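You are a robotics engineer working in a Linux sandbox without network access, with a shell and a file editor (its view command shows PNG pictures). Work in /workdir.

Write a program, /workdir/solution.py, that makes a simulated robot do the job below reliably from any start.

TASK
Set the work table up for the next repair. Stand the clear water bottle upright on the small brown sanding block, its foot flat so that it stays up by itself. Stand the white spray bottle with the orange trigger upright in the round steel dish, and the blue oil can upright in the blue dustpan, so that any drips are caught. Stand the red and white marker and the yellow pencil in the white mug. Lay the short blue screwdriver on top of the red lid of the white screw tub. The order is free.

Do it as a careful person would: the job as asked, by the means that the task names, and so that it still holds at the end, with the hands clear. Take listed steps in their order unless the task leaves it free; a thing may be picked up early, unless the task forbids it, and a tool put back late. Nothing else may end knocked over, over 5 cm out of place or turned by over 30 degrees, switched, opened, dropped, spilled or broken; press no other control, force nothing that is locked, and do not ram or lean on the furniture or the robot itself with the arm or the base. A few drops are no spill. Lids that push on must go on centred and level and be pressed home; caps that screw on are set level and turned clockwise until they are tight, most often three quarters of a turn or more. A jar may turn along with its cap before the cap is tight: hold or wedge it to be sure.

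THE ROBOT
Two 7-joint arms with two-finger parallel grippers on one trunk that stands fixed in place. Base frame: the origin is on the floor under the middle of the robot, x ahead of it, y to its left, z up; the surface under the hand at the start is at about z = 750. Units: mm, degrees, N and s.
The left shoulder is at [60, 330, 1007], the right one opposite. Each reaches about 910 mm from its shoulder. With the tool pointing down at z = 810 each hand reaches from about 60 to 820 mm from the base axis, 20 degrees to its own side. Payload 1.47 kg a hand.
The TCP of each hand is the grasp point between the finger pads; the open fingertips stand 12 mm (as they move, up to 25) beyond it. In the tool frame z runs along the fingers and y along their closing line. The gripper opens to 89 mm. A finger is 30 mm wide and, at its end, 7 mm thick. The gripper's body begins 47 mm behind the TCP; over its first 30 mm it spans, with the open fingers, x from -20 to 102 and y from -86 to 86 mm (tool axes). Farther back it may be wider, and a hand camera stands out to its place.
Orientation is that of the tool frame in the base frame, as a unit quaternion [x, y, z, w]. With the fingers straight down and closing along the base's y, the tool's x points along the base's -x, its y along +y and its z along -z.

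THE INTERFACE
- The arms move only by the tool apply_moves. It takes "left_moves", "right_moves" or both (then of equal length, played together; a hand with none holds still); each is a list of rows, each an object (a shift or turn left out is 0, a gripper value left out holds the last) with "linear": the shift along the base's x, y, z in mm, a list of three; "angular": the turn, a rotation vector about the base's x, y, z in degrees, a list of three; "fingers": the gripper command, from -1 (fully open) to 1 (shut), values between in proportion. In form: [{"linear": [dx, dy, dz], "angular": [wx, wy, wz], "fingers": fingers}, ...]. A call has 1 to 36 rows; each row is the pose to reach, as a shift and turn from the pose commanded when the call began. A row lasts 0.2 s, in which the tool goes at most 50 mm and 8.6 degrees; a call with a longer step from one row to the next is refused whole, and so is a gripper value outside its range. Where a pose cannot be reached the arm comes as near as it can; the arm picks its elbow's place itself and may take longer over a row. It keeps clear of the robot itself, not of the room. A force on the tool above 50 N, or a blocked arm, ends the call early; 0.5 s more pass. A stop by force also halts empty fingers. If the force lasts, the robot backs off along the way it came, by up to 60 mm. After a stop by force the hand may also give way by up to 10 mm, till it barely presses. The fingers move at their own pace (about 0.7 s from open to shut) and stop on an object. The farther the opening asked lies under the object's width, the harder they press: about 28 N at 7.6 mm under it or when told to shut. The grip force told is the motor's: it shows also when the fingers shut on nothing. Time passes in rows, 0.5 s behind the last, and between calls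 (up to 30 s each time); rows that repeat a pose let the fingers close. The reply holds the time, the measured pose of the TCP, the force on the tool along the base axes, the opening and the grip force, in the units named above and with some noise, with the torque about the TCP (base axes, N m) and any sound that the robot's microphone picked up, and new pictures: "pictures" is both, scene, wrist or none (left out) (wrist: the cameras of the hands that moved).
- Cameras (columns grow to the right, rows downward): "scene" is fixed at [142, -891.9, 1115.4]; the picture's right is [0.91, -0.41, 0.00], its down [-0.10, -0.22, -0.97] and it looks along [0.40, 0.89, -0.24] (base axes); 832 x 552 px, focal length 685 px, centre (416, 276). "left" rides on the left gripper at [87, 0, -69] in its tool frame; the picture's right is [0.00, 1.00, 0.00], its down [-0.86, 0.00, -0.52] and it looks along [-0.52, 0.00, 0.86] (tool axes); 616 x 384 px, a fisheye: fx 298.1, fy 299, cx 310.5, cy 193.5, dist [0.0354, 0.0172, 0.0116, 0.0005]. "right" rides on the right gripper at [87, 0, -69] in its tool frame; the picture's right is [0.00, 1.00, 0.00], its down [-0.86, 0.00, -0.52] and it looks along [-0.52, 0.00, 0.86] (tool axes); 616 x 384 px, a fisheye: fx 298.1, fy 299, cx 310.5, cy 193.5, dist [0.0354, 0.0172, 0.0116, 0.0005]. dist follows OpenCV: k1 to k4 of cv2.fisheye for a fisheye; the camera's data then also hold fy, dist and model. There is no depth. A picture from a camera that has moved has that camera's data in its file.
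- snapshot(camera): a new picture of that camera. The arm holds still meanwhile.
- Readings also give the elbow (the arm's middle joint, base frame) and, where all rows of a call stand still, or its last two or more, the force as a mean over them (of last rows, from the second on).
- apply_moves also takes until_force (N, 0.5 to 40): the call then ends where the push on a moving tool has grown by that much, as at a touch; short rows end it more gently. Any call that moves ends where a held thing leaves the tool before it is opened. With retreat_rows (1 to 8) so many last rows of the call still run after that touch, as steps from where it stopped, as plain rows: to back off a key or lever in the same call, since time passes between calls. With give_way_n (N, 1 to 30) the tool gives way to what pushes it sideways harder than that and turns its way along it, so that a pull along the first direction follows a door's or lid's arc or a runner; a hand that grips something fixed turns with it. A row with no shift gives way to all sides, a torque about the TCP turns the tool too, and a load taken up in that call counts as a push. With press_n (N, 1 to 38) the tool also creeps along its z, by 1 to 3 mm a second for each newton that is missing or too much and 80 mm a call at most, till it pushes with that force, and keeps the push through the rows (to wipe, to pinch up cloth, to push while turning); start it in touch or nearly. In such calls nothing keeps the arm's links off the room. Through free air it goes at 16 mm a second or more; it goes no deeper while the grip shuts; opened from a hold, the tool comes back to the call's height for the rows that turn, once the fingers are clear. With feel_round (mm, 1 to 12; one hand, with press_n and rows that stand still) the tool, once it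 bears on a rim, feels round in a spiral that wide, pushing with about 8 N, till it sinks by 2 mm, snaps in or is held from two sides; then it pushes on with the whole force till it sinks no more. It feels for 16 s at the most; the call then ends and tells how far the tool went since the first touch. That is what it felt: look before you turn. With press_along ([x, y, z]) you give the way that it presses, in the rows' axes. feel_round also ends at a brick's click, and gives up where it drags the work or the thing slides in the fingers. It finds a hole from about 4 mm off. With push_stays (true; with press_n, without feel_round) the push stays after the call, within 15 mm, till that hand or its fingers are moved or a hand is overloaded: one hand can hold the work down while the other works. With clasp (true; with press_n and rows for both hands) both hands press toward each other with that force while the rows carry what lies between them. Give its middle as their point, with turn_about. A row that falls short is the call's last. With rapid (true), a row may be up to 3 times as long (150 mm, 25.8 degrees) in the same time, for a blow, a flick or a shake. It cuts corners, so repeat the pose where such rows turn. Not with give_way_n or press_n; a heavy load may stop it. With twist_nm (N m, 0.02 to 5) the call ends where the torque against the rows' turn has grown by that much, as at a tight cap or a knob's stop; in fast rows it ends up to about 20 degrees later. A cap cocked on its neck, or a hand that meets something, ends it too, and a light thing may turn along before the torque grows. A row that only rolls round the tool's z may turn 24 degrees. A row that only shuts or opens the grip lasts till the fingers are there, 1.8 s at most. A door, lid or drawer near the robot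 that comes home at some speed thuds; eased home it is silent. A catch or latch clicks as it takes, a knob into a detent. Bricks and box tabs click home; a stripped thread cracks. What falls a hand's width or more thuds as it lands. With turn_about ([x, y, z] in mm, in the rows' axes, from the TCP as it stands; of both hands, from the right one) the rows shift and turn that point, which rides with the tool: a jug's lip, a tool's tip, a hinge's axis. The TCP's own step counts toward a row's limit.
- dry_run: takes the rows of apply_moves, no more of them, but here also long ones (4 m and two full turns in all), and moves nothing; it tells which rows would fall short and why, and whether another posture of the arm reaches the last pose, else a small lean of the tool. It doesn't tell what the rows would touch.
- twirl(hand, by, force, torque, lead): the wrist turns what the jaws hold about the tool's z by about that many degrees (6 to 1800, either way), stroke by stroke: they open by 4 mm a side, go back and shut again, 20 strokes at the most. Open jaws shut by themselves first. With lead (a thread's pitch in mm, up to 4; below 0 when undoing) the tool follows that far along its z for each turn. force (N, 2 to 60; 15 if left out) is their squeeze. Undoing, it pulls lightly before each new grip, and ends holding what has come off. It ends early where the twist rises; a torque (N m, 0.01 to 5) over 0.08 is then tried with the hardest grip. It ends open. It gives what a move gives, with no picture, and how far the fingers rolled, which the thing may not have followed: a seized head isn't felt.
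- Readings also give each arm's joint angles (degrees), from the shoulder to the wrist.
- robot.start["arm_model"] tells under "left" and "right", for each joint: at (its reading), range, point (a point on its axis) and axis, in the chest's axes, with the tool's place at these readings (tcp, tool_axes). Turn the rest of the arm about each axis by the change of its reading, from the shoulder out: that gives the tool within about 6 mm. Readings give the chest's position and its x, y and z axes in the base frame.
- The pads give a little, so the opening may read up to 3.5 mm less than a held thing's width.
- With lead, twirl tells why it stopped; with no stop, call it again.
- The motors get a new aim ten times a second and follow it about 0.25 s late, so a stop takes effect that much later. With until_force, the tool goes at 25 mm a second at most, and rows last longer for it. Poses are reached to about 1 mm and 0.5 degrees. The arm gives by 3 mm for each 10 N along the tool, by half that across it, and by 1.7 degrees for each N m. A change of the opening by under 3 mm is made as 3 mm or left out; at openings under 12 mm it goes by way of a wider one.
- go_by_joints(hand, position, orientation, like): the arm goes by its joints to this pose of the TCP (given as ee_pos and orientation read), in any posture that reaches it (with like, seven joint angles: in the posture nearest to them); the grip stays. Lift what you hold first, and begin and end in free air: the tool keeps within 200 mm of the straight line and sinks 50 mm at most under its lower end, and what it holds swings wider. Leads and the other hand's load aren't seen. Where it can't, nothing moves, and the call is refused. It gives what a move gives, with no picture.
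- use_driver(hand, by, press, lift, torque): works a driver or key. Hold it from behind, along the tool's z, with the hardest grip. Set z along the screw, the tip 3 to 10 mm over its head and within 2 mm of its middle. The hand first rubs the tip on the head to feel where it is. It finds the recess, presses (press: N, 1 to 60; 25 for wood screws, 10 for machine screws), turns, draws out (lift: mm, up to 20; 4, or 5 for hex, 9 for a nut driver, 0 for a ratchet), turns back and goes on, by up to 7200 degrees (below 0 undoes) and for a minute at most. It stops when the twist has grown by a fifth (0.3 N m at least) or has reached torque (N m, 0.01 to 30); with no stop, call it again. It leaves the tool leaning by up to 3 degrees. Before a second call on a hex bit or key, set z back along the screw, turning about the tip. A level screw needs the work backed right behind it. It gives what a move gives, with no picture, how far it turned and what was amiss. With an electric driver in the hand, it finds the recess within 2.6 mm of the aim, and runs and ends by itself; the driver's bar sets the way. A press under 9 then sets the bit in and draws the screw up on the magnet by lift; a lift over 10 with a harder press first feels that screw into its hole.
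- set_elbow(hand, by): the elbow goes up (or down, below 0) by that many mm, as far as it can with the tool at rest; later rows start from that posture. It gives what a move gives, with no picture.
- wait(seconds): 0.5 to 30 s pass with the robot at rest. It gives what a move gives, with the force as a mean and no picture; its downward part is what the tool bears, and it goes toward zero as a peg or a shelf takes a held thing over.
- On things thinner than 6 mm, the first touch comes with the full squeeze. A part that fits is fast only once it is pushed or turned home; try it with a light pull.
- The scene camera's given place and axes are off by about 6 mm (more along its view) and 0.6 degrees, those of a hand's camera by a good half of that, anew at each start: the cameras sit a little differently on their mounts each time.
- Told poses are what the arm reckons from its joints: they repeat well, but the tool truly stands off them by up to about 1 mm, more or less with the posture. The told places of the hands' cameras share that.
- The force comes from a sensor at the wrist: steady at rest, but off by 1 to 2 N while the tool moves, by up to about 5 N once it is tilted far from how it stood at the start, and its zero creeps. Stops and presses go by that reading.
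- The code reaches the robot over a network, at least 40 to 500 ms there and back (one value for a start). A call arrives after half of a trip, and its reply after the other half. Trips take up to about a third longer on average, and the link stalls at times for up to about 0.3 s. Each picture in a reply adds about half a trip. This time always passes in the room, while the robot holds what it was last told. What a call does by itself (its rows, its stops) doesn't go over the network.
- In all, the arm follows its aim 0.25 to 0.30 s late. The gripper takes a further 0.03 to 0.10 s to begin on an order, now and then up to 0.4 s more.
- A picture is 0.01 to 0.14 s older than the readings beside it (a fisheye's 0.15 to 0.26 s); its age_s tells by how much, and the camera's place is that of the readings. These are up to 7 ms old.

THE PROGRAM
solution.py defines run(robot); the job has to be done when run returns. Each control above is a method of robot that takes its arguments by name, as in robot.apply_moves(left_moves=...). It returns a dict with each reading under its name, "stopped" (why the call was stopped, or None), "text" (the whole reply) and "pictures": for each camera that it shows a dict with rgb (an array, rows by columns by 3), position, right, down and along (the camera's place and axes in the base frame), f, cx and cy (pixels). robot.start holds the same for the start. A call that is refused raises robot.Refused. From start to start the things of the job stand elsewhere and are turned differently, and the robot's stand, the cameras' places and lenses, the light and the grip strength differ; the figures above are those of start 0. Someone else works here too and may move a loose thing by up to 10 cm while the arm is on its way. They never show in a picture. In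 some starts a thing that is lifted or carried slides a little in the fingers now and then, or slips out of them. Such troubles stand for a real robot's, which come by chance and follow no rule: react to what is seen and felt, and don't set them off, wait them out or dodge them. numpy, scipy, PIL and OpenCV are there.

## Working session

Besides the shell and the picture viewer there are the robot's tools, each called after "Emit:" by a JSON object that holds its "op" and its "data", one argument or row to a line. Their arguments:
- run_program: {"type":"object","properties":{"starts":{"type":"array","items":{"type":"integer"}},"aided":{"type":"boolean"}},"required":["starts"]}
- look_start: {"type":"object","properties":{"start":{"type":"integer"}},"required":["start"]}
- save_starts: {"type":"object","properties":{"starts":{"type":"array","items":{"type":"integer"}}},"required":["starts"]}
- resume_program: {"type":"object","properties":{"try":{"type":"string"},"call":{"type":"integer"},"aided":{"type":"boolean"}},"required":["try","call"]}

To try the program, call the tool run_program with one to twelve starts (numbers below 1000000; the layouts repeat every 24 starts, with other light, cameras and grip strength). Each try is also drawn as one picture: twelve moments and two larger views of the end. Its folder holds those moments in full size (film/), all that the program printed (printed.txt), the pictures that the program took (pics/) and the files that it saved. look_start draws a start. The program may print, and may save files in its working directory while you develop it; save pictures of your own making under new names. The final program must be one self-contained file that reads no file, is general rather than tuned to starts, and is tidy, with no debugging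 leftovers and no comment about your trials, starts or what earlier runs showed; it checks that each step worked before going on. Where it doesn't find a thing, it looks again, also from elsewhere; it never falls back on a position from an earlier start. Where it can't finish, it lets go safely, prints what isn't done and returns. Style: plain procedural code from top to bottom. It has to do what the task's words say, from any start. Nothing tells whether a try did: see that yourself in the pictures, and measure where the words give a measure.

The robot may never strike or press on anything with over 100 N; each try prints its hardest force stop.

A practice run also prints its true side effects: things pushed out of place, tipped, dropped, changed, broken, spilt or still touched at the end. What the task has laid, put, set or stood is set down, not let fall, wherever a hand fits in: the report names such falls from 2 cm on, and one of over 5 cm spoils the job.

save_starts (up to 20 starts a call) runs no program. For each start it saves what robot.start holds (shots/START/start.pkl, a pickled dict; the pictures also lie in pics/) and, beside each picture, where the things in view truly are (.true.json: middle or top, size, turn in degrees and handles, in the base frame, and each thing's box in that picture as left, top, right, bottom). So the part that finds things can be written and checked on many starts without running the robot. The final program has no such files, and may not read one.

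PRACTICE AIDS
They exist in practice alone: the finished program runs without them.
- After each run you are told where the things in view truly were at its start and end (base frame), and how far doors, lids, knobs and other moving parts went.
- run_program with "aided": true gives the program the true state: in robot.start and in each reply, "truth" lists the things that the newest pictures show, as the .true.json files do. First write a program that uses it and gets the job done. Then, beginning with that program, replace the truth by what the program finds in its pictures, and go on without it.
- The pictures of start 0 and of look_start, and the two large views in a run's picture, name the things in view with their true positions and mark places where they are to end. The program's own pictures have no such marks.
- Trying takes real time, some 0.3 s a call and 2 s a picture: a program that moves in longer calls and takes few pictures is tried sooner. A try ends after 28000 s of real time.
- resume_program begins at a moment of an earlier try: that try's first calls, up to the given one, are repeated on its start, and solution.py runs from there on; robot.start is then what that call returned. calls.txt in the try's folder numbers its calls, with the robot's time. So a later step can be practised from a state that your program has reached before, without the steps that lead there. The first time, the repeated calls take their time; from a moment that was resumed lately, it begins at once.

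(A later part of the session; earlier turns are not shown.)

Emit:
{"op": "run_program", "data": {
  "starts": [224,225,226,227,228,229,230,231,232,233,234,235]
}}

```text
start 224: the program ran to its end; ended at 616 s after 300 calls; force stops 0; side effects: none; picture: runs/017_start224/film.png
truly, at the start (base frame, mm): marker pen middle [443.0, -132.0, 759.0], turned -8.0 degrees; mug middle [643.0, 95.0, 797.0], turned 88.0 degrees; pencil middle [366.0, 11.0, 754.0], turned 169.0 degrees; oil can middle [650.0, 213.0, 843.0], turned -3.0 degrees; dustpan middle [660.0, -162.0, 782.0], turned -90.0 degrees; stubby screwdriver middle [340.0, 98.0, 765.0], turned -174.0 degrees; lid middle [760.0, 40.0, 816.0], turned -90.0 degrees; water bottle middle [400.0, -360.0, 856.0], turned -90.0 degrees; sanding block middle [360.0, -220.0, 765.0], turned -90.0 degrees; degreaser spray middle [426.0, 558.0, 885.0], turned 129.0 degrees; steel parts dish middle [420.0, 286.0, 771.0], turned 177.0 degrees; lid middle [400.0, -360.0, 960.0], turned -90.0 degrees; degreaser spray trigger middle [449.0, 530.0, 975.0], turned to -0.0 degrees (shut 0.0, open 20.0); base plate middle [606.0, 403.0, 839.0], turned 5.0 degrees
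truly, at the end (base frame, mm): marker pen middle [642.0, 79.0, 825.0], turned -107.0 degrees; mug middle [643.0, 95.0, 797.0], turned 88.0 degrees; pencil middle [631.0, 96.0, 830.0], turned 151.0 degrees; oil can middle [661.0, -210.0, 847.0], turned -30.0 degrees; dustpan middle [660.0, -162.0, 782.0], turned -90.0 degrees; stubby screwdriver middle [768.0, 38.0, 836.0], turned 177.0 degrees; lid middle [760.0, 40.0, 816.0], turned -90.0 degrees; water bottle middle [360.0, -220.0, 886.0], turned -58.0 degrees; sanding block middle [360.0, -220.0, 765.0], turned -90.0 degrees; degreaser spray middle [420.0, 287.0, 899.0], turned 93.0 degrees; steel parts dish middle [420.0, 286.0, 771.0], turned 177.0 degrees; degreaser spray trigger middle [421.0, 250.0, 989.0], turned to -0.0 degrees (shut 0.0, open 20.0); lid middle [360.0, -220.0, 990.0], turned -58.0 degrees; base plate middle [606.0, 403.0, 839.0], turned 5.0 degrees; desk fan middle [697.0, 419.0, 841.0], turned 5.0 degrees
truly, parts that move: degreaser spray trigger turns from 0 (shut) to 20 (open) degrees: -0 at the start, -0 to -0 on the way, -0 at the end; speed dial turns from 0 (shut) to 120 (open) degrees: 0 at the start, 0 to 0 on the way, 0 at the end; tilt joint turns from 0 (shut) to 45 (open) degrees: 13.6 at the start, 13.6 to 13.6 on the way, 13.6 at the end
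Trouble: the left arm stopped: stopped in row 7 (left hand): the held thing left the tool; the commanded pose is now the measured one.
Trouble: the marker has been moved.
Trouble: the right arm stopped: stopped in row 11 (right hand): the held thing left the tool; the commanded pose is now the measured one.
Trouble: the right arm stopped: stopped in row 5 (right hand): the held thing left the tool; the commanded pose is now the measured one.
Done: all six things were seen in their places.

start 225: the program ran to its end; ended at 524 s after 227 calls; force stops 0; side effects: none; picture: runs/017_start225/film.png
truly, at the start (base frame, mm): marker pen middle [400.0, -46.0, 759.0], turned 25.0 degrees; mug middle [668.0, 50.0, 797.0], turned 0.0 degrees; pencil middle [552.0, 101.0, 754.0], turned -77.0 degrees; oil can middle [710.0, 194.0, 843.0], turned -173.0 degrees; dustpan middle [710.0, -162.0, 782.0], turned -90.0 degrees; stubby screwdriver middle [384.0, 111.0, 765.0], turned -54.0 degrees; lid middle [810.0, 40.0, 816.0], turned -90.0 degrees; water bottle middle [450.0, -360.0, 856.0], turned -90.0 degrees; sanding block middle [410.0, -220.0, 765.0], turned -90.0 degrees; degreaser spray middle [522.0, 521.0, 885.0], turned 114.0 degrees; steel parts dish middle [425.0, 321.0, 771.0], turned -61.0 degrees; lid middle [450.0, -360.0, 960.0], turned -90.0 degrees; degreaser spray trigger middle [537.0, 487.0, 975.0], turned to -0.0 degrees (shut 0.0, open 20.0)
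truly, at the end (base frame, mm): marker pen middle [640.0, 36.0, 822.0], turned -126.0 degrees; mug middle [668.0, 50.0, 797.0], turned 0.0 degrees; pencil middle [641.0, 67.0, 828.0], turned -47.0 degrees; oil can middle [708.0, -209.0, 847.0], turned 159.0 degrees; dustpan middle [710.0, -162.0, 782.0], turned -90.0 degrees; stubby screwdriver middle [817.0, 39.0, 836.0], turned -178.0 degrees; lid middle [811.0, 40.0, 816.0], turned -90.0 degrees; water bottle middle [412.0, -222.0, 886.0], turned -72.0 degrees; sanding block middle [410.0, -220.0, 765.0], turned -90.0 degrees; degreaser spray middle [426.0, 322.0, 899.0], turned 89.0 degrees; steel parts dish middle [425.0, 321.0, 771.0], turned -61.0 degrees; degreaser spray trigger middle [425.0, 286.0, 989.0], turned to -0.0 degrees (shut 0.0, open 20.0); lid middle [412.0, -222.0, 990.0], turned -72.0 degrees; base plate middle [656.0, 403.0, 839.0], turned 5.0 degrees
truly, parts that move: degreaser spray trigger turns from 0 (shut) to 20 (open) degrees: -0 at the start, -0 to -0 on the way, -0 at the end; tilt joint turns from 0 (shut) to 45 (open) degrees: 13.6 at the start, 13.6 to 13.6 on the way, 13.6 at the end; speed dial turns from 0 (shut) to 120 (open) degrees: 0 at the start, 0 to 0 on the way, 0 at the end; fan head turns from -40 (shut) to 40 (open) degrees: 30.7 at the start, 30.7 to 30.7 on the way, 30.7 at the end
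Done: all six things were seen in their places.

start 226: the program ran to its end; ended at 412 s after 204 calls; force stops 0; side effects: none; picture: runs/017_start226/film.png
truly, at the start (base frame, mm): marker pen middle [479.0, -201.0, 759.0], turned -77.0 degrees; mug middle [668.0, 0.0, 797.0], turned 0.0 degrees; pencil middle [448.0, -26.0, 754.0], turned -102.0 degrees; oil can middle [638.0, 129.0, 843.0], turned 160.0 degrees; dustpan middle [665.0, -276.0, 782.0], turned 92.0 degrees; stubby screwdriver middle [372.0, 73.0, 765.0], turned 105.0 degrees; lid middle [810.0, -10.0, 816.0], turned -90.0 degrees; water bottle middle [450.0, -410.0, 856.0], turned -90.0 degrees; sanding block middle [410.0, -270.0, 765.0], turned -90.0 degrees; degreaser spray middle [411.0, 444.0, 885.0], turned 121.0 degrees; steel parts dish middle [423.0, 239.0, 771.0], turned 107.0 degrees; lid middle [450.0, -410.0, 960.0], turned -90.0 degrees; degreaser spray trigger middle [430.0, 412.0, 975.0], turned to -0.0 degrees (shut 0.0, open 20.0)
truly, at the end (base frame, mm): marker pen middle [652.0, -18.0, 822.0], turned 92.0 degrees; mug middle [668.0, 0.0, 797.0], turned 0.0 degrees; pencil middle [631.0, -1.0, 828.0], turned 20.0 degrees; oil can middle [664.0, -227.0, 847.0], turned 161.0 degrees; dustpan middle [665.0, -276.0, 782.0], turned 92.0 degrees; stubby screwdriver middle [818.0, -8.0, 836.0], turned -163.0 degrees; lid middle [810.0, -10.0, 816.0], turned -90.0 degrees; water bottle middle [410.0, -271.0, 886.0], turned -75.0 degrees; sanding block middle [410.0, -270.0, 765.0], turned -90.0 degrees; degreaser spray middle [426.0, 239.0, 899.0], turned 94.0 degrees; steel parts dish middle [423.0, 239.0, 771.0], turned 107.0 degrees;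 lid middle [410.0, -271.0, 990.0], turned -75.0 degrees; degreaser spray trigger middle [428.0, 203.0, 989.0], turned to -0.0 degrees (shut 0.0, open 20.0); base plate middle [656.0, 353.0, 839.0], turned 5.0 degrees
truly, parts that move: degreaser spray trigger turns from 0 (shut) to 20 (open) degrees: -0 at the start, -0 to -0 on the way, -0 at the end; tilt joint turns from 0 (shut) to 45 (open) degrees: 13.6 at the start, 13.6 to 13.6 on the way, 13.6 at the end; speed dial turns from 0 (shut) to 120 (open) degrees: 0 at the start, 0 to 0 on the way, 0 at the end
Done: all six things were seen in their places.

start 227: the program ran to its end; ended at 533 s after 242 calls; force stops 0; side effects: none; picture: runs/017_start227/film.png
truly, at the start (base frame, mm): marker pen middle [403.0, 30.0, 759.0], turned 6.0 degrees; mug middle [618.0, 100.0, 797.0], turned 0.0 degrees; pencil middle [502.0, 62.0, 754.0], turned -94.0 degrees; oil can middle [662.0, 228.0, 843.0], turned 9.0 degrees; dustpan middle [639.0, -210.0, 782.0], turned -171.0 degrees; stubby screwdriver middle [386.0, 138.0, 765.0], turned 168.0 degrees; lid middle [760.0, 90.0, 816.0], turned -90.0 degrees; water bottle middle [400.0, -310.0, 856.0], turned -90.0 degrees; sanding block middle [360.0, -170.0, 765.0], turned -90.0 degrees; degreaser spray middle [461.0, 549.0, 885.0], turned 136.0 degrees; steel parts dish middle [452.0, 329.0, 771.0], turned 161.0 degrees; lid middle [400.0, -310.0, 960.0], turned -90.0 degrees; degreaser spray trigger middle [487.0, 524.0, 975.0], turned to -0.0 degrees (shut 0.0, open 20.0); base plate middle [606.0, 453.0, 839.0], turned 5.0 degrees; desk fan middle [697.0, 469.0, 841.0], turned 5.0 degrees
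truly, at the end (base frame, mm): marker pen middle [597.0, 92.0, 819.0], turned -137.0 degrees; mug middle [618.0, 100.0, 797.0], turned 0.0 degrees; pencil middle [574.0, 94.0, 833.0], turned -120.0 degrees; oil can middle [592.0, -215.0, 847.0], turned 109.0 degrees; dustpan middle [639.0, -210.0, 782.0], turned -171.0 degrees; stubby screwdriver middle [756.0, 95.0, 834.0], turned -54.0 degrees; lid middle [760.0, 90.0, 816.0], turned -90.0 degrees; water bottle middle [360.0, -169.0, 886.0], turned -71.0 degrees; sanding block middle [360.0, -170.0, 765.0], turned -90.0 degrees; degreaser spray middle [452.0, 332.0, 899.0], turned 106.0 degrees; steel parts dish middle [452.0, 329.0, 771.0], turned 161.0 degrees; degreaser spray trigger middle [462.0, 297.0, 989.0], turned to -0.0 degrees (shut 0.0, open 20.0); lid middle [360.0, -169.0, 990.0], turned -71.0 degrees; base plate middle [606.0, 453.0, 839.0], turned 5.0 degrees; desk fan middle [697.0, 469.0, 841.0], turned 5.0 degrees
truly, parts that move: degreaser spray trigger turns from 0 (shut) to 20 (open) degrees: -0 at the start, -0 to -0 on the way, -0 at the end; speed dial turns from 0 (shut) to 120 (open) degrees: 0 at the start, 0 to 0 on the way, 0 at the end; tilt joint turns from 0 (shut) to 45 (open) degrees: 13.6 at the start, 13.6 to 13.6 on the way, 13.6 at the end
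Trouble: the left arm stopped: stopped in row 26 (left hand): the held thing left the tool; the commanded pose is now the measured one.
Trouble: the left arm stopped: stopped in row 10 (left hand): the held thing left the tool; the commanded pose is now the measured one.
Done: all six things were seen in their places.

start 228: the program ran to its end; ended at 508 s after 230 calls; force stops 0; side effects: none; picture: runs/017_start228/film.png
truly, at the start (base frame, mm): marker pen middle [640.0, -116.0, 759.0], turned -15.0 degrees; mug middle [595.0, -4.0, 797.0], turned -27.0 degrees; pencil middle [374.0, -16.0, 754.0], turned 0.0 degrees; oil can middle [687.0, 161.0, 843.0], turned -163.0 degrees; dustpan middle [634.0, -313.0, 782.0], turned -7.0 degrees; stubby screwdriver middle [328.0, 91.0, 765.0], turned 56.0 degrees; lid middle [760.0, -10.0, 816.0], turned -90.0 degrees; water bottle middle [400.0, -410.0, 856.0], turned -90.0 degrees; sanding block middle [360.0, -270.0, 765.0], turned -90.0 degrees; degreaser spray middle [516.0, 468.0, 885.0], turned -82.0 degrees; steel parts dish middle [424.0, 278.0, 771.0], turned 159.0 degrees; lid middle [400.0, -410.0, 960.0], turned -90.0 degrees; screw middle [619.0, 294.0, 900.0], turned 5.0 degrees; screw middle [593.0, 411.0, 900.0], turned 5.0 degrees; degreaser spray trigger middle [511.0, 505.0, 975.0], turned to -0.0 degrees (shut 0.0, open 20.0); base plate middle [606.0, 353.0, 839.0], turned 5.0 degrees
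truly, at the end (base frame, mm): marker pen middle [563.0, 1.0, 822.0], turned 11.0 degrees; mug middle [595.0, -4.0, 797.0], turned -27.0 degrees; pencil middle [594.0, -10.0, 828.0], turned 114.0 degrees; oil can middle [683.0, -314.0, 847.0], turned 84.0 degrees; dustpan middle [634.0, -313.0, 782.0], turned -7.0 degrees; stubby screwdriver middle [765.0, -15.0, 836.0], turned 129.0 degrees; lid middle [760.0, -10.0, 816.0], turned -90.0 degrees; water bottle middle [359.0, -273.0, 886.0], turned -72.0 degrees; sanding block middle [360.0, -270.0, 765.0], turned -90.0 degrees; degreaser spray middle [425.0, 280.0, 899.0], turned -107.0 degrees; steel parts dish middle [424.0, 278.0, 771.0], turned 159.0 degrees; degreaser spray trigger middle [436.0, 315.0, 989.0], turned to -0.0 degrees (shut 0.0, open 20.0); lid middle [359.0, -273.0, 990.0], turned -72.0 degrees; base plate middle [606.0, 353.0, 839.0], turned 5.0 degrees; desk fan middle [697.0, 369.0, 841.0], turned 5.0 degrees
truly, parts that move: degreaser spray trigger turns from 0 (shut) to 20 (open) degrees: -0 at the start, -0 to -0 on the way, -0 at the end; speed dial turns from 0 (shut) to 120 (open) degrees: 0 at the start, 0 to 0 on the way, 0 at the end; tilt joint turns from 0 (shut) to 45 (open) degrees: 13.6 at the start, 13.6 to 13.6 on the way, 13.6 at the end
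Done: all six things were seen in their places.

start 229: the program ran to its end; ended at 583 s after 228 calls; force stops 0; side effects: none; picture: runs/017_start229/film.png
truly, at the start (base frame, mm): marker pen middle [484.0, -99.0, 759.0], turned 29.0 degrees; mug middle [515.0, 19.0, 797.0], turned 19.0 degrees; pencil middle [319.0, -167.0, 754.0], turned -166.0 degrees; oil can middle [580.0, 130.0, 843.0], turned 0.0 degrees; dustpan middle [618.0, -344.0, 782.0], turned 7.0 degrees; stubby screwdriver middle [273.0, -12.0, 765.0], turned -103.0 degrees; lid middle [710.0, -10.0, 816.0], turned -90.0 degrees; water bottle middle [350.0, -410.0, 856.0], turned -90.0 degrees; sanding block middle [310.0, -270.0, 765.0], turned -90.0 degrees; degreaser spray middle [403.0, 488.0, 885.0], turned 58.0 degrees; steel parts dish middle [334.0, 233.0, 771.0], turned -50.0 degrees; lid middle [350.0, -410.0, 960.0], turned -90.0 degrees; degreaser spray trigger middle [383.0, 457.0, 975.0], turned to -0.0 degrees (shut 0.0, open 20.0); base plate middle [556.0, 353.0, 839.0], turned 5.0 degrees
truly, at the end (base frame, mm): marker pen middle [488.0, 3.0, 820.0], turned 42.0 degrees; mug middle [515.0, 19.0, 797.0], turned 19.0 degrees; pencil middle [477.0, 8.0, 829.0], turned 46.0 degrees; oil can middle [665.0, -343.0, 847.0], turned -82.0 degrees; dustpan middle [618.0, -344.0, 782.0], turned 7.0 degrees; stubby screwdriver middle [719.0, -7.0, 836.0], turned -165.0 degrees; lid middle [711.0, -10.0, 816.0], turned -90.0 degrees; water bottle middle [308.0, -270.0, 886.0], turned -69.0 degrees; sanding block middle [310.0, -270.0, 765.0], turned -90.0 degrees; degreaser spray middle [334.0, 232.0, 899.0], turned 4.0 degrees; steel parts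 dish middle [334.0, 233.0, 771.0], turned -50.0 degrees; lid middle [308.0, -270.0, 990.0], turned -69.0 degrees; degreaser spray trigger middle [297.0, 230.0, 989.0], turned to -0.0 degrees (shut 0.0, open 20.0); base plate middle [556.0, 353.0, 839.0], turned 5.0 degrees; desk fan middle [647.0, 369.0, 841.0], turned 5.0 degrees
truly, parts that move: degreaser spray trigger turns from 0 (shut) to 20 (open) degrees: -0 at the start, -0 to -0 on the way, -0 at the end; tilt joint turns from 0 (shut) to 45 (open) degrees: 13.6 at the start, 13.6 to 13.6 on the way, 13.6 at the end; speed dial turns from 0 (shut) to 120 (open) degrees: 0 at the start, 0 to 0 on the way, 0 at the end
Done: all six things were seen in their places.

start 230: the program ran to its end; ended at 421 s after 203 calls; force stops 0; side effects: none; picture: runs/017_start230/film.png
truly, at the start (base frame, mm): marker pen middle [414.0, 1.0, 759.0], turned -99.0 degrees; mug middle [536.0, 64.0, 797.0], turned -179.0 degrees; pencil middle [391.0, -101.0, 754.0], turned -177.0 degrees; oil can middle [630.0, 180.0, 843.0], turned 0.0 degrees; dustpan middle [651.0, -218.0, 782.0], turned 91.0 degrees; stubby screwdriver middle [344.0, 129.0, 765.0], turned 8.0 degrees; lid middle [760.0, 40.0, 816.0], turned -90.0 degrees; water bottle middle [400.0, -360.0, 856.0], turned -90.0 degrees; sanding block middle [360.0, -220.0, 765.0], turned -90.0 degrees; degreaser spray middle [546.0, 610.0, 885.0], turned -149.0 degrees; steel parts dish middle [407.0, 267.0, 771.0], turned 70.0 degrees; lid middle [400.0, -360.0, 960.0], turned -90.0 degrees; base plate middle [606.0, 403.0, 839.0], turned 5.0 degrees; desk fan middle [697.0, 419.0, 841.0], turned 5.0 degrees
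truly, at the end (base frame, mm): marker pen middle [544.0, 50.0, 822.0], turned -127.0 degrees; mug middle [536.0, 64.0, 797.0], turned -178.0 degrees; pencil middle [554.0, 40.0, 831.0], turned -127.0 degrees; oil can middle [648.0, -167.0, 847.0], turned 161.0 degrees; dustpan middle [651.0, -218.0, 782.0], turned 91.0 degrees; stubby screwdriver middle [753.0, 38.0, 836.0], turned 15.0 degrees; lid middle [761.0, 40.0, 816.0], turned -90.0 degrees; water bottle middle [361.0, -219.0, 886.0], turned -73.0 degrees; sanding block middle [360.0, -220.0, 765.0], turned -90.0 degrees; degreaser spray middle [408.0, 267.0, 899.0], turned 178.0 degrees; steel parts dish middle [407.0, 267.0, 771.0], turned 70.0 degrees; degreaser spray trigger middle [445.0, 266.0, 989.0], turned to -0.0 degrees (shut 0.0, open 20.0); lid middle [361.0, -219.0, 990.0], turned -73.0 degrees; base plate middle [606.0, 403.0, 839.0], turned 5.0 degrees; desk fan middle [697.0, 419.0, 841.0], turned 5.0 degrees
truly, parts that move: speed dial turns from 0 (shut) to 120 (open) degrees: 0 at the start, 0 to 0 on the way, 0 at the end; degreaser spray trigger turns from 0 (shut) to 20 (open) degrees: -0 at the start, -0 to -0 on the way, -0 at the end; tilt joint turns from 0 (shut) to 45 (open) degrees: 13.6 at the start, 13.6 to 13.6 on the way, 13.6 at the end
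Done: all six things were seen in their places.

start 231: the program ran to its end; ended at 485 s after 224 calls; force stops 0; side effects: none; picture: runs/017_start231/film.png
truly, at the start (base frame, mm): marker pen middle [427.0, -83.0, 759.0], turned 71.0 degrees; mug middle [668.0, 50.0, 797.0], turned 0.0 degrees; pencil middle [436.0, 33.0, 754.0], turned 0.0 degrees; oil can middle [668.0, 163.0, 843.0], turned 177.0 degrees; dustpan middle [710.0, -162.0, 782.0], turned -90.0 degrees; stubby screwdriver middle [511.0, 75.0, 765.0], turned -176.0 degrees; lid middle [810.0, 40.0, 816.0], turned -90.0 degrees; water bottle middle [450.0, -360.0, 856.0], turned -90.0 degrees; sanding block middle [410.0, -220.0, 765.0], turned -90.0 degrees; degreaser spray middle [529.0, 471.0, 885.0], turned 135.0 degrees; steel parts dish middle [454.0, 211.0, 771.0], turned -23.0 degrees; lid middle [450.0, -360.0, 960.0], turned -90.0 degrees; degreaser spray trigger middle [555.0, 445.0, 975.0], turned to -0.0 degrees (shut 0.0, open 20.0)
truly, at the end (base frame, mm): marker pen middle [637.0, 40.0, 822.0], turned -145.0 degrees; mug middle [668.0, 50.0, 797.0], turned 0.0 degrees; pencil middle [634.0, 61.0, 828.0], turned -15.0 degrees; oil can middle [708.0, -209.0, 847.0], turned 170.0 degrees; dustpan middle [710.0, -162.0, 782.0], turned -90.0 degrees; stubby screwdriver middle [817.0, 44.0, 836.0], turned -161.0 degrees; lid middle [810.0, 40.0, 816.0], turned -90.0 degrees; water bottle middle [410.0, -219.0, 886.0], turned -65.0 degrees; sanding block middle [410.0, -220.0, 765.0], turned -90.0 degrees; degreaser spray middle [455.0, 208.0, 899.0], turned 108.0 degrees; steel parts dish middle [454.0, 211.0, 771.0], turned -23.0 degrees;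 lid middle [410.0, -219.0, 990.0], turned -65.0 degrees; degreaser spray trigger middle [466.0, 173.0, 989.0], turned to -0.0 degrees (shut 0.0, open 20.0); base plate middle [656.0, 403.0, 839.0], turned 5.0 degrees
truly, parts that move: degreaser spray trigger turns from 0 (shut) to 20 (open) degrees: -0 at the start, -0 to -0 on the way, -0 at the end; tilt joint turns from 0 (shut) to 45 (open) degrees: 13.6 at the start, 13.6 to 13.6 on the way, 13.6 at the end; speed dial turns from 0 (shut) to 120 (open) degrees: 0 at the start, 0 to 0 on the way, 0 at the end
Trouble: the spray slid in the fingers.
Done: all six things were seen in their places.

start 232: the program ran to its end; ended at 527 s after 228 calls; force stops 0; side effects: none; picture: runs/017_start232/film.png
truly, at the start (base frame, mm): marker pen middle [372.0, -117.0, 759.0], turned -71.0 degrees; mug middle [618.0, 0.0, 797.0], turned 0.0 degrees; pencil middle [464.0, 17.0, 754.0], turned -22.0 degrees; oil can middle [682.0, 163.0, 843.0], turned 1.0 degrees; dustpan middle [660.0, -212.0, 782.0], turned -90.0 degrees; stubby screwdriver middle [479.0, 98.0, 765.0], turned -1.0 degrees; lid middle [760.0, -10.0, 816.0], turned -90.0 degrees; water bottle middle [400.0, -410.0, 856.0], turned -90.0 degrees; sanding block middle [360.0, -270.0, 765.0], turned -90.0 degrees; degreaser spray middle [389.0, 574.0, 885.0], turned -56.0 degrees; steel parts dish middle [419.0, 278.0, 771.0], turned 176.0 degrees; lid middle [400.0, -410.0, 960.0], turned -90.0 degrees; base plate middle [606.0, 353.0, 839.0], turned 5.0 degrees; screw middle [593.0, 411.0, 900.0], turned 5.0 degrees; desk fan middle [697.0, 369.0, 841.0], turned 5.0 degrees
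truly, at the end (base frame, mm): marker pen middle [588.0, 13.0, 822.0], turned -37.0 degrees; mug middle [618.0, 0.0, 797.0], turned 0.0 degrees; pencil middle [607.0, -19.0, 828.0], turned 85.0 degrees; oil can middle [662.0, -258.0, 847.0], turned -20.0 degrees; dustpan middle [660.0, -212.0, 782.0], turned -90.0 degrees; stubby screwdriver middle [752.0, -7.0, 836.0], turned -17.0 degrees; lid middle [760.0, -10.0, 816.0], turned -90.0 degrees; water bottle middle [362.0, -269.0, 886.0], turned -65.0 degrees; sanding block middle [360.0, -270.0, 765.0], turned -90.0 degrees; degreaser spray middle [419.0, 280.0, 899.0], turned -107.0 degrees; steel parts dish middle [419.0, 278.0, 771.0], turned 176.0 degrees; degreaser spray trigger middle [430.0, 315.0, 989.0], turned to -0.0 degrees (shut 0.0, open 20.0); lid middle [362.0, -269.0, 990.0], turned -65.0 degrees; base plate middle [606.0, 353.0, 839.0], turned 5.0 degrees; desk fan middle [697.0, 369.0, 841.0], turned 5.0 degrees
truly, parts that move: tilt joint turns from 0 (shut) to 45 (open) degrees: 13.6 at the start, 13.6 to 13.6 on the way, 13.6 at the end; speed dial turns from 0 (shut) to 120 (open) degrees: 0 at the start, 0 to 0 on the way, 0 at the end; degreaser spray trigger turns from 0 (shut) to 20 (open) degrees: -0 at the start, -0 to -0 on the way, -0 at the end; fan head turns from -40 (shut) to 40 (open) degrees: 30.7 at the start, 30.7 to 30.7 on the way, 30.7 at the end
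Done: all six things were seen in their places.

start 233: the program ran to its end; ended at 592 s after 230 calls; force stops 0; side effects: none; picture: runs/017_start233/film.png
truly, at the start (base frame, mm): marker pen middle [264.0, -96.0, 759.0], turned 87.0 degrees; mug middle [568.0, 0.0, 797.0], turned 0.0 degrees; pencil middle [322.0, -19.0, 754.0], turned -103.0 degrees; oil can middle [611.0, 146.0, 843.0], turned -5.0 degrees; dustpan middle [610.0, -212.0, 782.0], turned -90.0 degrees; stubby screwdriver middle [407.0, 100.0, 765.0], turned 147.0 degrees; lid middle [710.0, -10.0, 816.0], turned -90.0 degrees; water bottle middle [350.0, -410.0, 856.0], turned -90.0 degrees; sanding block middle [310.0, -270.0, 765.0], turned -90.0 degrees; degreaser spray middle [373.0, 446.0, 885.0], turned -32.0 degrees; steel parts dish middle [399.0, 267.0, 771.0], turned 87.0 degrees; lid middle [350.0, -410.0, 960.0], turned -90.0 degrees; degreaser spray trigger middle [342.0, 466.0, 975.0], turned to -0.0 degrees (shut 0.0, open 20.0); base plate middle [556.0, 353.0, 839.0], turned 5.0 degrees; desk fan middle [647.0, 369.0, 841.0], turned 5.0 degrees
truly, at the end (base frame, mm): marker pen middle [538.0, -13.0, 822.0], turned 50.0 degrees; mug middle [568.0, 0.0, 797.0], turned 0.0 degrees; pencil middle [534.0, 12.0, 828.0], turned -12.0 degrees; oil can middle [614.0, -260.0, 847.0], turned 1.0 degrees; dustpan middle [610.0, -212.0, 782.0], turned -90.0 degrees; stubby screwdriver middle [709.0, -17.0, 836.0], turned 71.0 degrees; lid middle [710.0, -10.0, 816.0], turned -90.0 degrees; water bottle middle [309.0, -270.0, 886.0], turned -66.0 degrees; sanding block middle [310.0, -270.0, 765.0], turned -90.0 degrees; degreaser spray middle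 [400.0, 270.0, 899.0], turned -70.0 degrees; steel parts dish middle [399.0, 267.0, 771.0], turned 87.0 degrees; degreaser spray trigger middle [387.0, 304.0, 989.0], turned to -0.0 degrees (shut 0.0, open 20.0); lid middle [309.0, -270.0, 990.0], turned -66.0 degrees; base plate middle [556.0, 353.0, 839.0], turned 5.0 degrees; desk fan middle [647.0, 369.0, 841.0], turned 5.0 degrees
truly, parts that move: degreaser spray trigger turns from 0 (shut) to 20 (open) degrees: -0 at the start, -0 to -0 on the way, -0 at the end; tilt joint turns from 0 (shut) to 45 (open) degrees: 13.6 at the start, 13.6 to 13.6 on the way, 13.6 at the end; speed dial turns from 0 (shut) to 120 (open) degrees: 0 at the start, 0 to 0 on the way, 0 at the end; fan head turns from -40 (shut) to 40 (open) degrees: 30.7 at the start, 30.7 to 30.7 on the way, 30.7 at the end
Done: all six things were seen in their places.

start 234: the program ran to its end; ended at 483 s after 227 calls; force stops 0; side effects: none; picture: runs/017_start234/film.png
truly, at the start (base frame, mm): marker pen middle [544.0, -186.0, 759.0], turned 97.0 degrees; mug middle [668.0, 0.0, 797.0], turned 0.0 degrees; pencil middle [405.0, -28.0, 754.0], turned -30.0 degrees; oil can middle [667.0, 163.0, 843.0], turned 10.0 degrees; dustpan middle [710.0, -212.0, 782.0], turned -90.0 degrees; stubby screwdriver middle [448.0, 87.0, 765.0], turned 9.0 degrees; lid middle [810.0, -10.0, 816.0], turned -90.0 degrees; water bottle middle [450.0, -410.0, 856.0], turned -90.0 degrees; sanding block middle [410.0, -270.0, 765.0], turned -90.0 degrees; degreaser spray middle [415.0, 386.0, 885.0], turned -13.0 degrees; steel parts dish middle [437.0, 242.0, 771.0], turned -94.0 degrees; degreaser spray trigger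 middle [379.0, 394.0, 975.0], turned to -0.0 degrees (shut 0.0, open 20.0); lid middle [450.0, -410.0, 960.0], turned -90.0 degrees; base plate middle [656.0, 353.0, 839.0], turned 5.0 degrees
truly, at the end (base frame, mm): marker pen middle [637.0, -10.0, 822.0], turned -145.0 degrees; mug middle [668.0, 0.0, 797.0], turned 0.0 degrees; pencil middle [663.0, -16.0, 829.0], turned 102.0 degrees; oil can middle [708.0, -258.0, 847.0], turned 149.0 degrees; dustpan middle [710.0, -212.0, 782.0], turned -90.0 degrees; stubby screwdriver middle [803.0, -11.0, 836.0], turned 1.0 degrees; lid middle [810.0, -10.0, 816.0], turned -90.0 degrees; water bottle middle [412.0, -271.0, 886.0], turned -63.0 degrees; sanding block middle [410.0, -270.0, 765.0], turned -90.0 degrees; degreaser spray middle [436.0, 243.0, 899.0], turned -34.0 degrees; steel parts dish middle [437.0, 242.0, 771.0], turned -94.0 degrees; lid middle [412.0, -271.0, 990.0], turned -63.0 degrees; degreaser spray trigger middle [405.0, 264.0, 989.0], turned to -0.0 degrees (shut 0.0, open 20.0); base plate middle [656.0, 353.0, 839.0], turned 5.0 degrees
truly, parts that move: degreaser spray trigger turns from 0 (shut) to 20 (open) degrees: -0 at the start, -0 to -0 on the way, -0 at the end; tilt joint turns from 0 (shut) to 45 (open) degrees: 13.6 at the start, 13.6 to 13.6 on the way, 13.6 at the end; speed dial turns from 0 (shut) to 120 (open) degrees: 0 at the start, 0 to 0 on the way, 0 at the end
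Done: all six things were seen in their places.

start 235: the program ran to its end; ended at 482 s after 225 calls; force stops 0; side effects: none; picture: runs/017_start235/film.png
truly, at the start (base frame, mm): marker pen middle [440.0, -100.0, 759.0], turned 0.0 degrees; mug middle [618.0, 0.0, 797.0], turned 0.0 degrees; pencil middle [404.0, -7.0, 754.0], turned 25.0 degrees; oil can middle [646.0, 149.0, 843.0], turned 6.0 degrees; dustpan middle [670.0, -355.0, 782.0], turned 118.0 degrees; stubby screwdriver middle [441.0, 84.0, 765.0], turned -27.0 degrees; lid middle [760.0, -10.0, 816.0], turned -90.0 degrees; water bottle middle [400.0, -410.0, 856.0], turned -90.0 degrees; sanding block middle [360.0, -270.0, 765.0], turned -90.0 degrees; degreaser spray middle [360.0, 537.0, 885.0], turned -117.0 degrees; steel parts dish middle [434.0, 246.0, 771.0], turned -77.0 degrees; lid middle [400.0, -410.0, 960.0], turned -90.0 degrees; base plate middle [606.0, 353.0, 839.0], turned 5.0 degrees; desk fan middle [697.0, 369.0, 841.0], turned 5.0 degrees
truly, at the end (base frame, mm): marker pen middle [586.0, -10.0, 822.0], turned 36.0 degrees; mug middle [618.0, 0.0, 797.0], turned 0.0 degrees; pencil middle [584.0, 10.0, 828.0], turned -17.0 degrees; oil can middle [647.0, -313.0, 847.0], turned -152.0 degrees; dustpan middle [670.0, -355.0, 782.0], turned 118.0 degrees; stubby screwdriver middle [753.0, -7.0, 836.0], turned -19.0 degrees; lid middle [761.0, -10.0, 816.0], turned -90.0 degrees; water bottle middle [361.0, -269.0, 886.0], turned -62.0 degrees; sanding block middle [360.0, -270.0, 765.0], turned -90.0 degrees; degreaser spray middle [435.0, 246.0, 899.0], turned -162.0 degrees; steel parts dish middle [434.0, 246.0, 771.0], turned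 -77.0 degrees; lid middle [361.0, -269.0, 990.0], turned -62.0 degrees; degreaser spray trigger middle [470.0, 258.0, 989.0], turned to -0.0 degrees (shut 0.0, open 20.0); base plate middle [606.0, 353.0, 839.0], turned 5.0 degrees; desk fan middle [697.0, 369.0, 841.0], turned 5.0 degrees
truly, parts that move: degreaser spray trigger turns from 0 (shut) to 20 (open) degrees: -0 at the start, -0 to -0 on the way, -0 at the end; speed dial turns from 0 (shut) to 120 (open) degrees: 0 at the start, 0 to 0 on the way, 0 at the end; tilt joint turns from 0 (shut) to 45 (open) degrees: 13.6 at the start, 13.6 to 13.6 on the way, 13.6 at the end; fan head turns from -40 (shut) to 40 (open) degrees: 30.7 at the start, 30.7 to 30.7 on the way, 30.7 at the end
Done: all six things were seen in their places.
```

```bash
cd /workdir; cat > /tmp/chk17.py <<'E'
import numpy as np
# start: marker, mug(+yaw), pencil, can(+yaw), pan(+yaw), driver, lid, bottle, block, spray, dish
D={
224:[(642,79,825),(643,95,88),(631,96,830),(661,-210,-30),(660,-162,-90),(768,38,836),(760,40),(360,-220,886),(360,-220),(420,287,899),(420,286)],
225:[(640,36,822),(668,50,0),(641,67,828),(708,-209,159),(710,-162,-90),(817,39,836),(811,40),(412,-222,886),(410,-220),(426,322,899),(425,321)],
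226:[(652,-18,822),(668,0,0),(631,-1,828),(664,-227,161),(665,-276,92),(818,-8,836),(810,-10),(410,-271,886),(410,-270),(426,239,899),(423,239)],
227:[(597,92,819),(618,100,0),(574,94,833),(592,-215,109),(639,-210,-171),(756,95,834),(760,90),(360,-169,886),(360,-170),(452,332,899),(452,329)],
228:[(563,1,822),(595,-4,-27),(594,-10,828),(683,-314,84),(634,-313,-7),(765,-15,836),(760,-10),(359,-273,886),(360,-270),(425,280,899),(424,278)],
229:[(488,3,820),(515,19,19),(477,8,829),(665,-343,-82),(618,-344,7),(719,-7,836),(711,-10),(308,-270,886),(310,-270),(334,232,899),(334,233)],
230:[(544,50,822),(536,64,-178),(554,40,831),(648,-167,161),(651,-218,91),(753,38,836),(761,40),(361,-219,886),(360,-220),(408,267,899),(407,267)],
231:[(637,40,822),(668,50,0),(634,61,828),(708,-209,170),(710,-162,-90),(817,44,836),(810,40),(410,-219,886),(410,-220),(455,208,899),(454,211)],
232:[(588,13,822),(618,0,0),(607,-19,828),(662,-258,-20),(660,-212,-90),(752,-7,836),(760,-10),(362,-269,886),(360,-270),(419,280,899),(419,278)],
233:[(538,-13,822),(568,0,0),(534,12,828),(614,-260,1),(610,-212,-90),(709,-17,836),(710,-10),(309,-270,886),(310,-270),(400,270,899),(399,267)],
234:[(637,-10,822),(668,0,0),(663,-16,829),(708,-258,149),(710,-212,-90),(803,-11,836),(810,-10),(412,-271,886),(410,-270),(436,243,899),(437,242)],
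235:[(586,-10,822),(618,0,0),(584,10,828),(647,-313,-152),(670,-355,118),(753,-7,836),(761,-10),(361,-269,886),(360,-270),(435,246,899),(434,246)]}
u=lambda a:np.array([np.cos(np.radians(a)),np.sin(np.radians(a))])
for s,(mk,mug,pc,can,pan,dr,lid,bo,bl,sp,di) in D.items():
    A=np.array
    ax=A(mug[:2])-18*u(mug[2]); o=A(pan[:2])+56*u(pan[2]); R=np.array([u(pan[2]),u(pan[2]+90)])
    foot=R@(A(can[:2])+30*u(can[2])-o); tip=R@(A(can[:2])-91*u(can[2])-o)
    n=lambda a,b:round(float(np.linalg.norm(A(a[:2])-A(b[:2]))))
    print(s,'marker',n(mk,ax),'pencil',n(pc,ax),'driver',n(dr,lid),'bottle',n(bo,bl),'spray',n(sp,di),'can foot',foot.round(),'tip',tip.round(),'tip over floor',-98<tip[0]<69 and abs(tip[1])<117)
E
python /tmp/chk17.py
```

```text
224 marker 2 pencil 22 driver 8 bottle 0 spray 1 can foot [ 7. 27.] tip [-54. -78.] tip over floor True
225 marker 17 pencil 19 driver 6 bottle 3 spray 1 can foot [-20. -30.] tip [24. 83.] tip over floor True
226 marker 18 pencil 19 driver 8 bottle 1 spray 3 can foot [ 4. 27.] tip [-40. -86.] tip over floor True
227 marker 9 pencil 27 driver 6 bottle 1 spray 3 can foot [ -4. -32.] tip [-25.  87.] tip over floor True
228 marker 16 pencil 21 driver 7 bottle 3 spray 2 can foot [-8. 35.] tip [ -6. -86.] tip over floor True
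229 marker 14 pencil 22 driver 9 bottle 2 spray 1 can foot [ -9. -35.] tip [-11.  86.] tip over floor True
230 marker 18 pencil 25 driver 8 bottle 1 spray 1 can foot [ 5. 30.] tip [-36. -83.] tip over floor True
231 marker 16 pencil 19 driver 8 bottle 1 spray 3 can foot [-14. -32.] tip [ 7. 88.] tip over floor True
232 marker 18 pencil 20 driver 9 bottle 2 spray 2 can foot [ 0. 30.] tip [-41. -84.] tip over floor True
233 marker 18 pencil 20 driver 7 bottle 1 spray 3 can foot [-9. 34.] tip [ -6. -87.] tip over floor True
234 marker 16 pencil 21 driver 7 bottle 2 spray 1 can foot [-25. -28.] tip [37. 76.] tip over floor True
235 marker 17 pencil 19 driver 9 bottle 1 spray 1 can foot [-8. 31.] tip [ -8. -90.] tip over floor True
```

View /workdir/runs/017_start227/film.png

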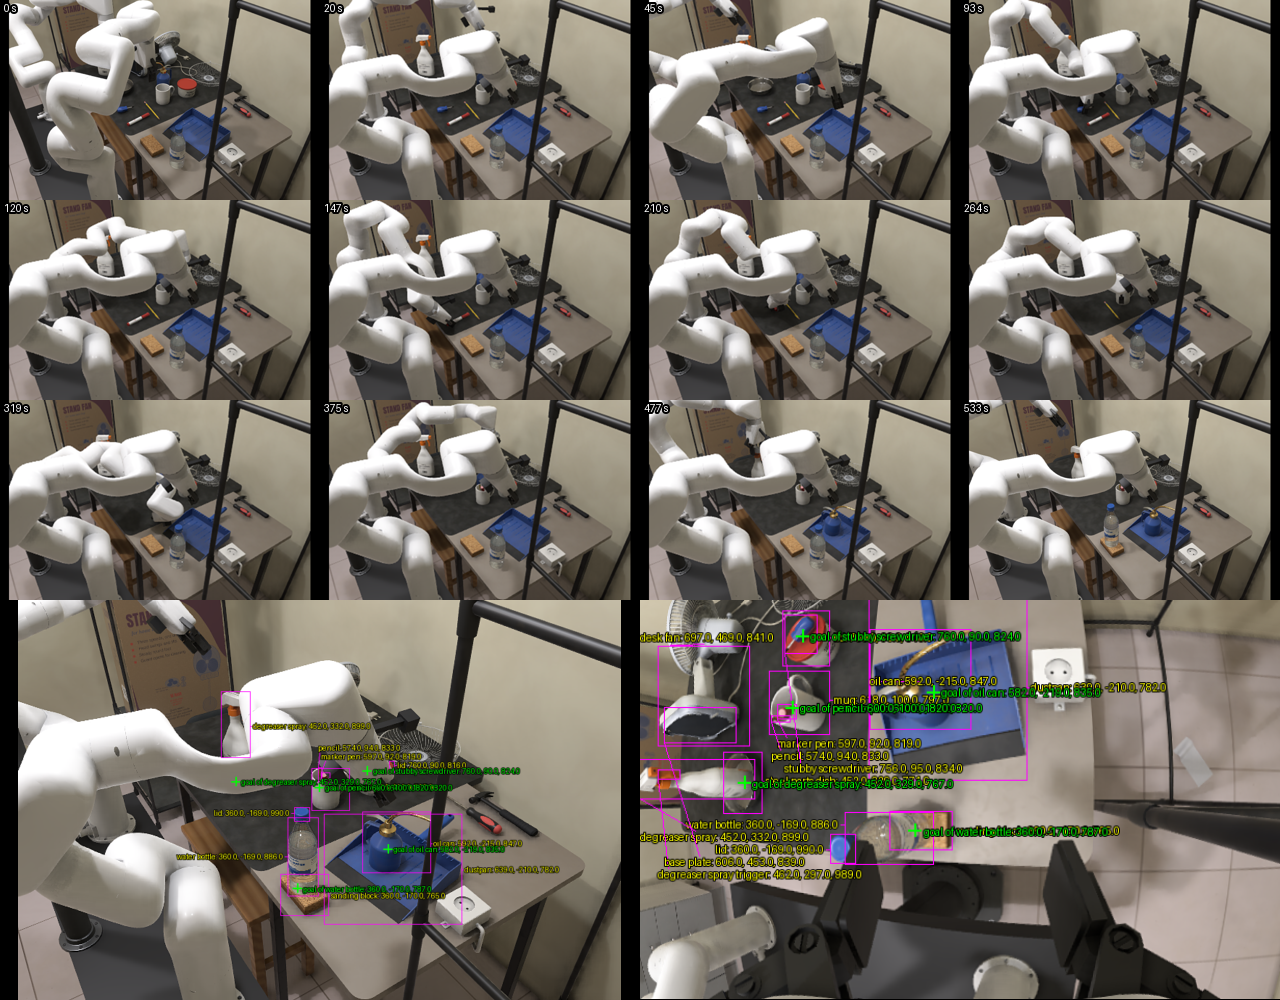

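View /workdir/runs/017_start224/film.png

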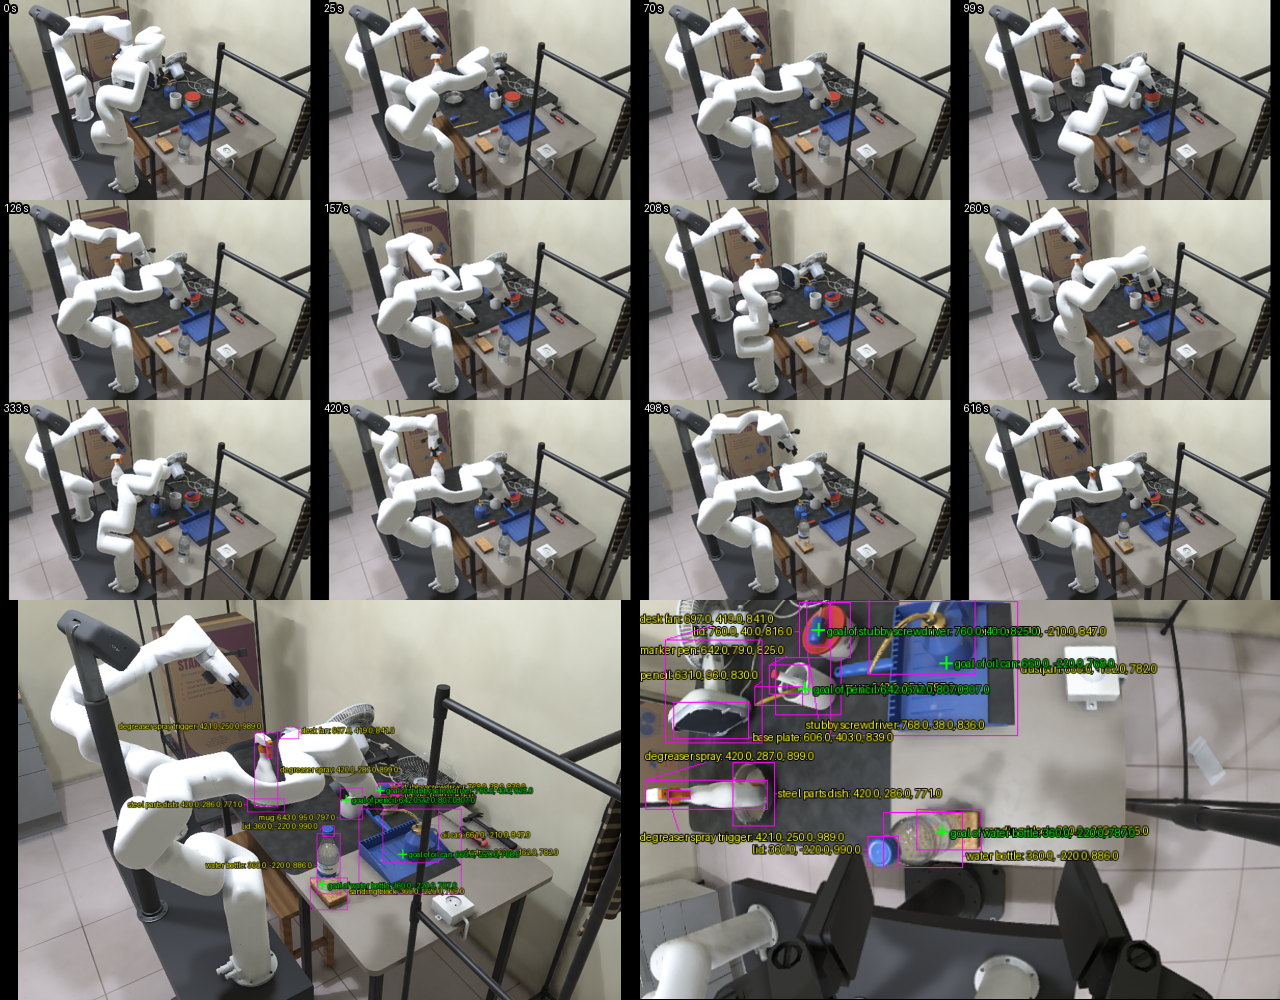

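```bash
cd /workdir; for r in 016_start218 017_start224 017_start227; do echo == $r; cat runs/$r/printed.txt; grep -v -E '^[0-9]+ [0-9.]+ s (snapshot|apply_moves|go_by_joints|wait)$' runs/$r/calls.txt | head; done; for r in runs/016_* runs/017_*; do echo $r $(grep -c 'left the tool' $r/printed.txt) $(grep -c slid $r/printed.txt) $(grep -c 'has been moved' $r/printed.txt) $(grep -c Done $r/printed.txt); done
```

```text
== 016_start218
Trouble: the pencil has been moved.
Trouble: the right arm stopped: stopped in row 23 (right hand): the held thing left the tool; the commanded pose is now the measured one.
Trouble: the left arm stopped: stopped in row 10 (left hand): the held thing left the tool; the commanded pose is now the measured one.
Done: all six things were seen in their places.
== 017_start224
Trouble: the left arm stopped: stopped in row 7 (left hand): the held thing left the tool; the commanded pose is now the measured one.
Trouble: the marker has been moved.
Trouble: the right arm stopped: stopped in row 11 (right hand): the held thing left the tool; the commanded pose is now the measured one.
Trouble: the right arm stopped: stopped in row 5 (right hand): the held thing left the tool; the commanded pose is now the measured one.
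Done: all six things were seen in their places.
== 017_start227
Trouble: the left arm stopped: stopped in row 26 (left hand): the held thing left the tool; the commanded pose is now the measured one.
Trouble: the left arm stopped: stopped in row 10 (left hand): the held thing left the tool; the commanded pose is now the measured one.
Done: all six things were seen in their places.
runs/016_start212 0 0 0 1
runs/016_start213 0 0 1 1
runs/016_start214 0 0 1 1
runs/016_start215 0 0 0 1
runs/016_start216 0 0 1 1
runs/016_start217 0 0 0 1
runs/016_start218 2 0 1 1
runs/016_start219 0 0 0 1
runs/016_start220 0 0 0 1
runs/016_start221 0 0 0 1
runs/016_start222 0 0 0 1
runs/016_start223 0 0 0 1
runs/017_start224 3 0 1 1
runs/017_start225 0 0 0 1
runs/017_start226 0 0 0 1
runs/017_start227 2 0 0 1
runs/017_start228 0 0 0 1
runs/017_start229 0 0 0 1
runs/017_start230 0 0 0 1
runs/017_start231 0 1 0 1
runs/017_start232 0 0 0 1
runs/017_start233 0 0 0 1
runs/017_start234 0 0 0 1
runs/017_start235 0 0 0 1
```

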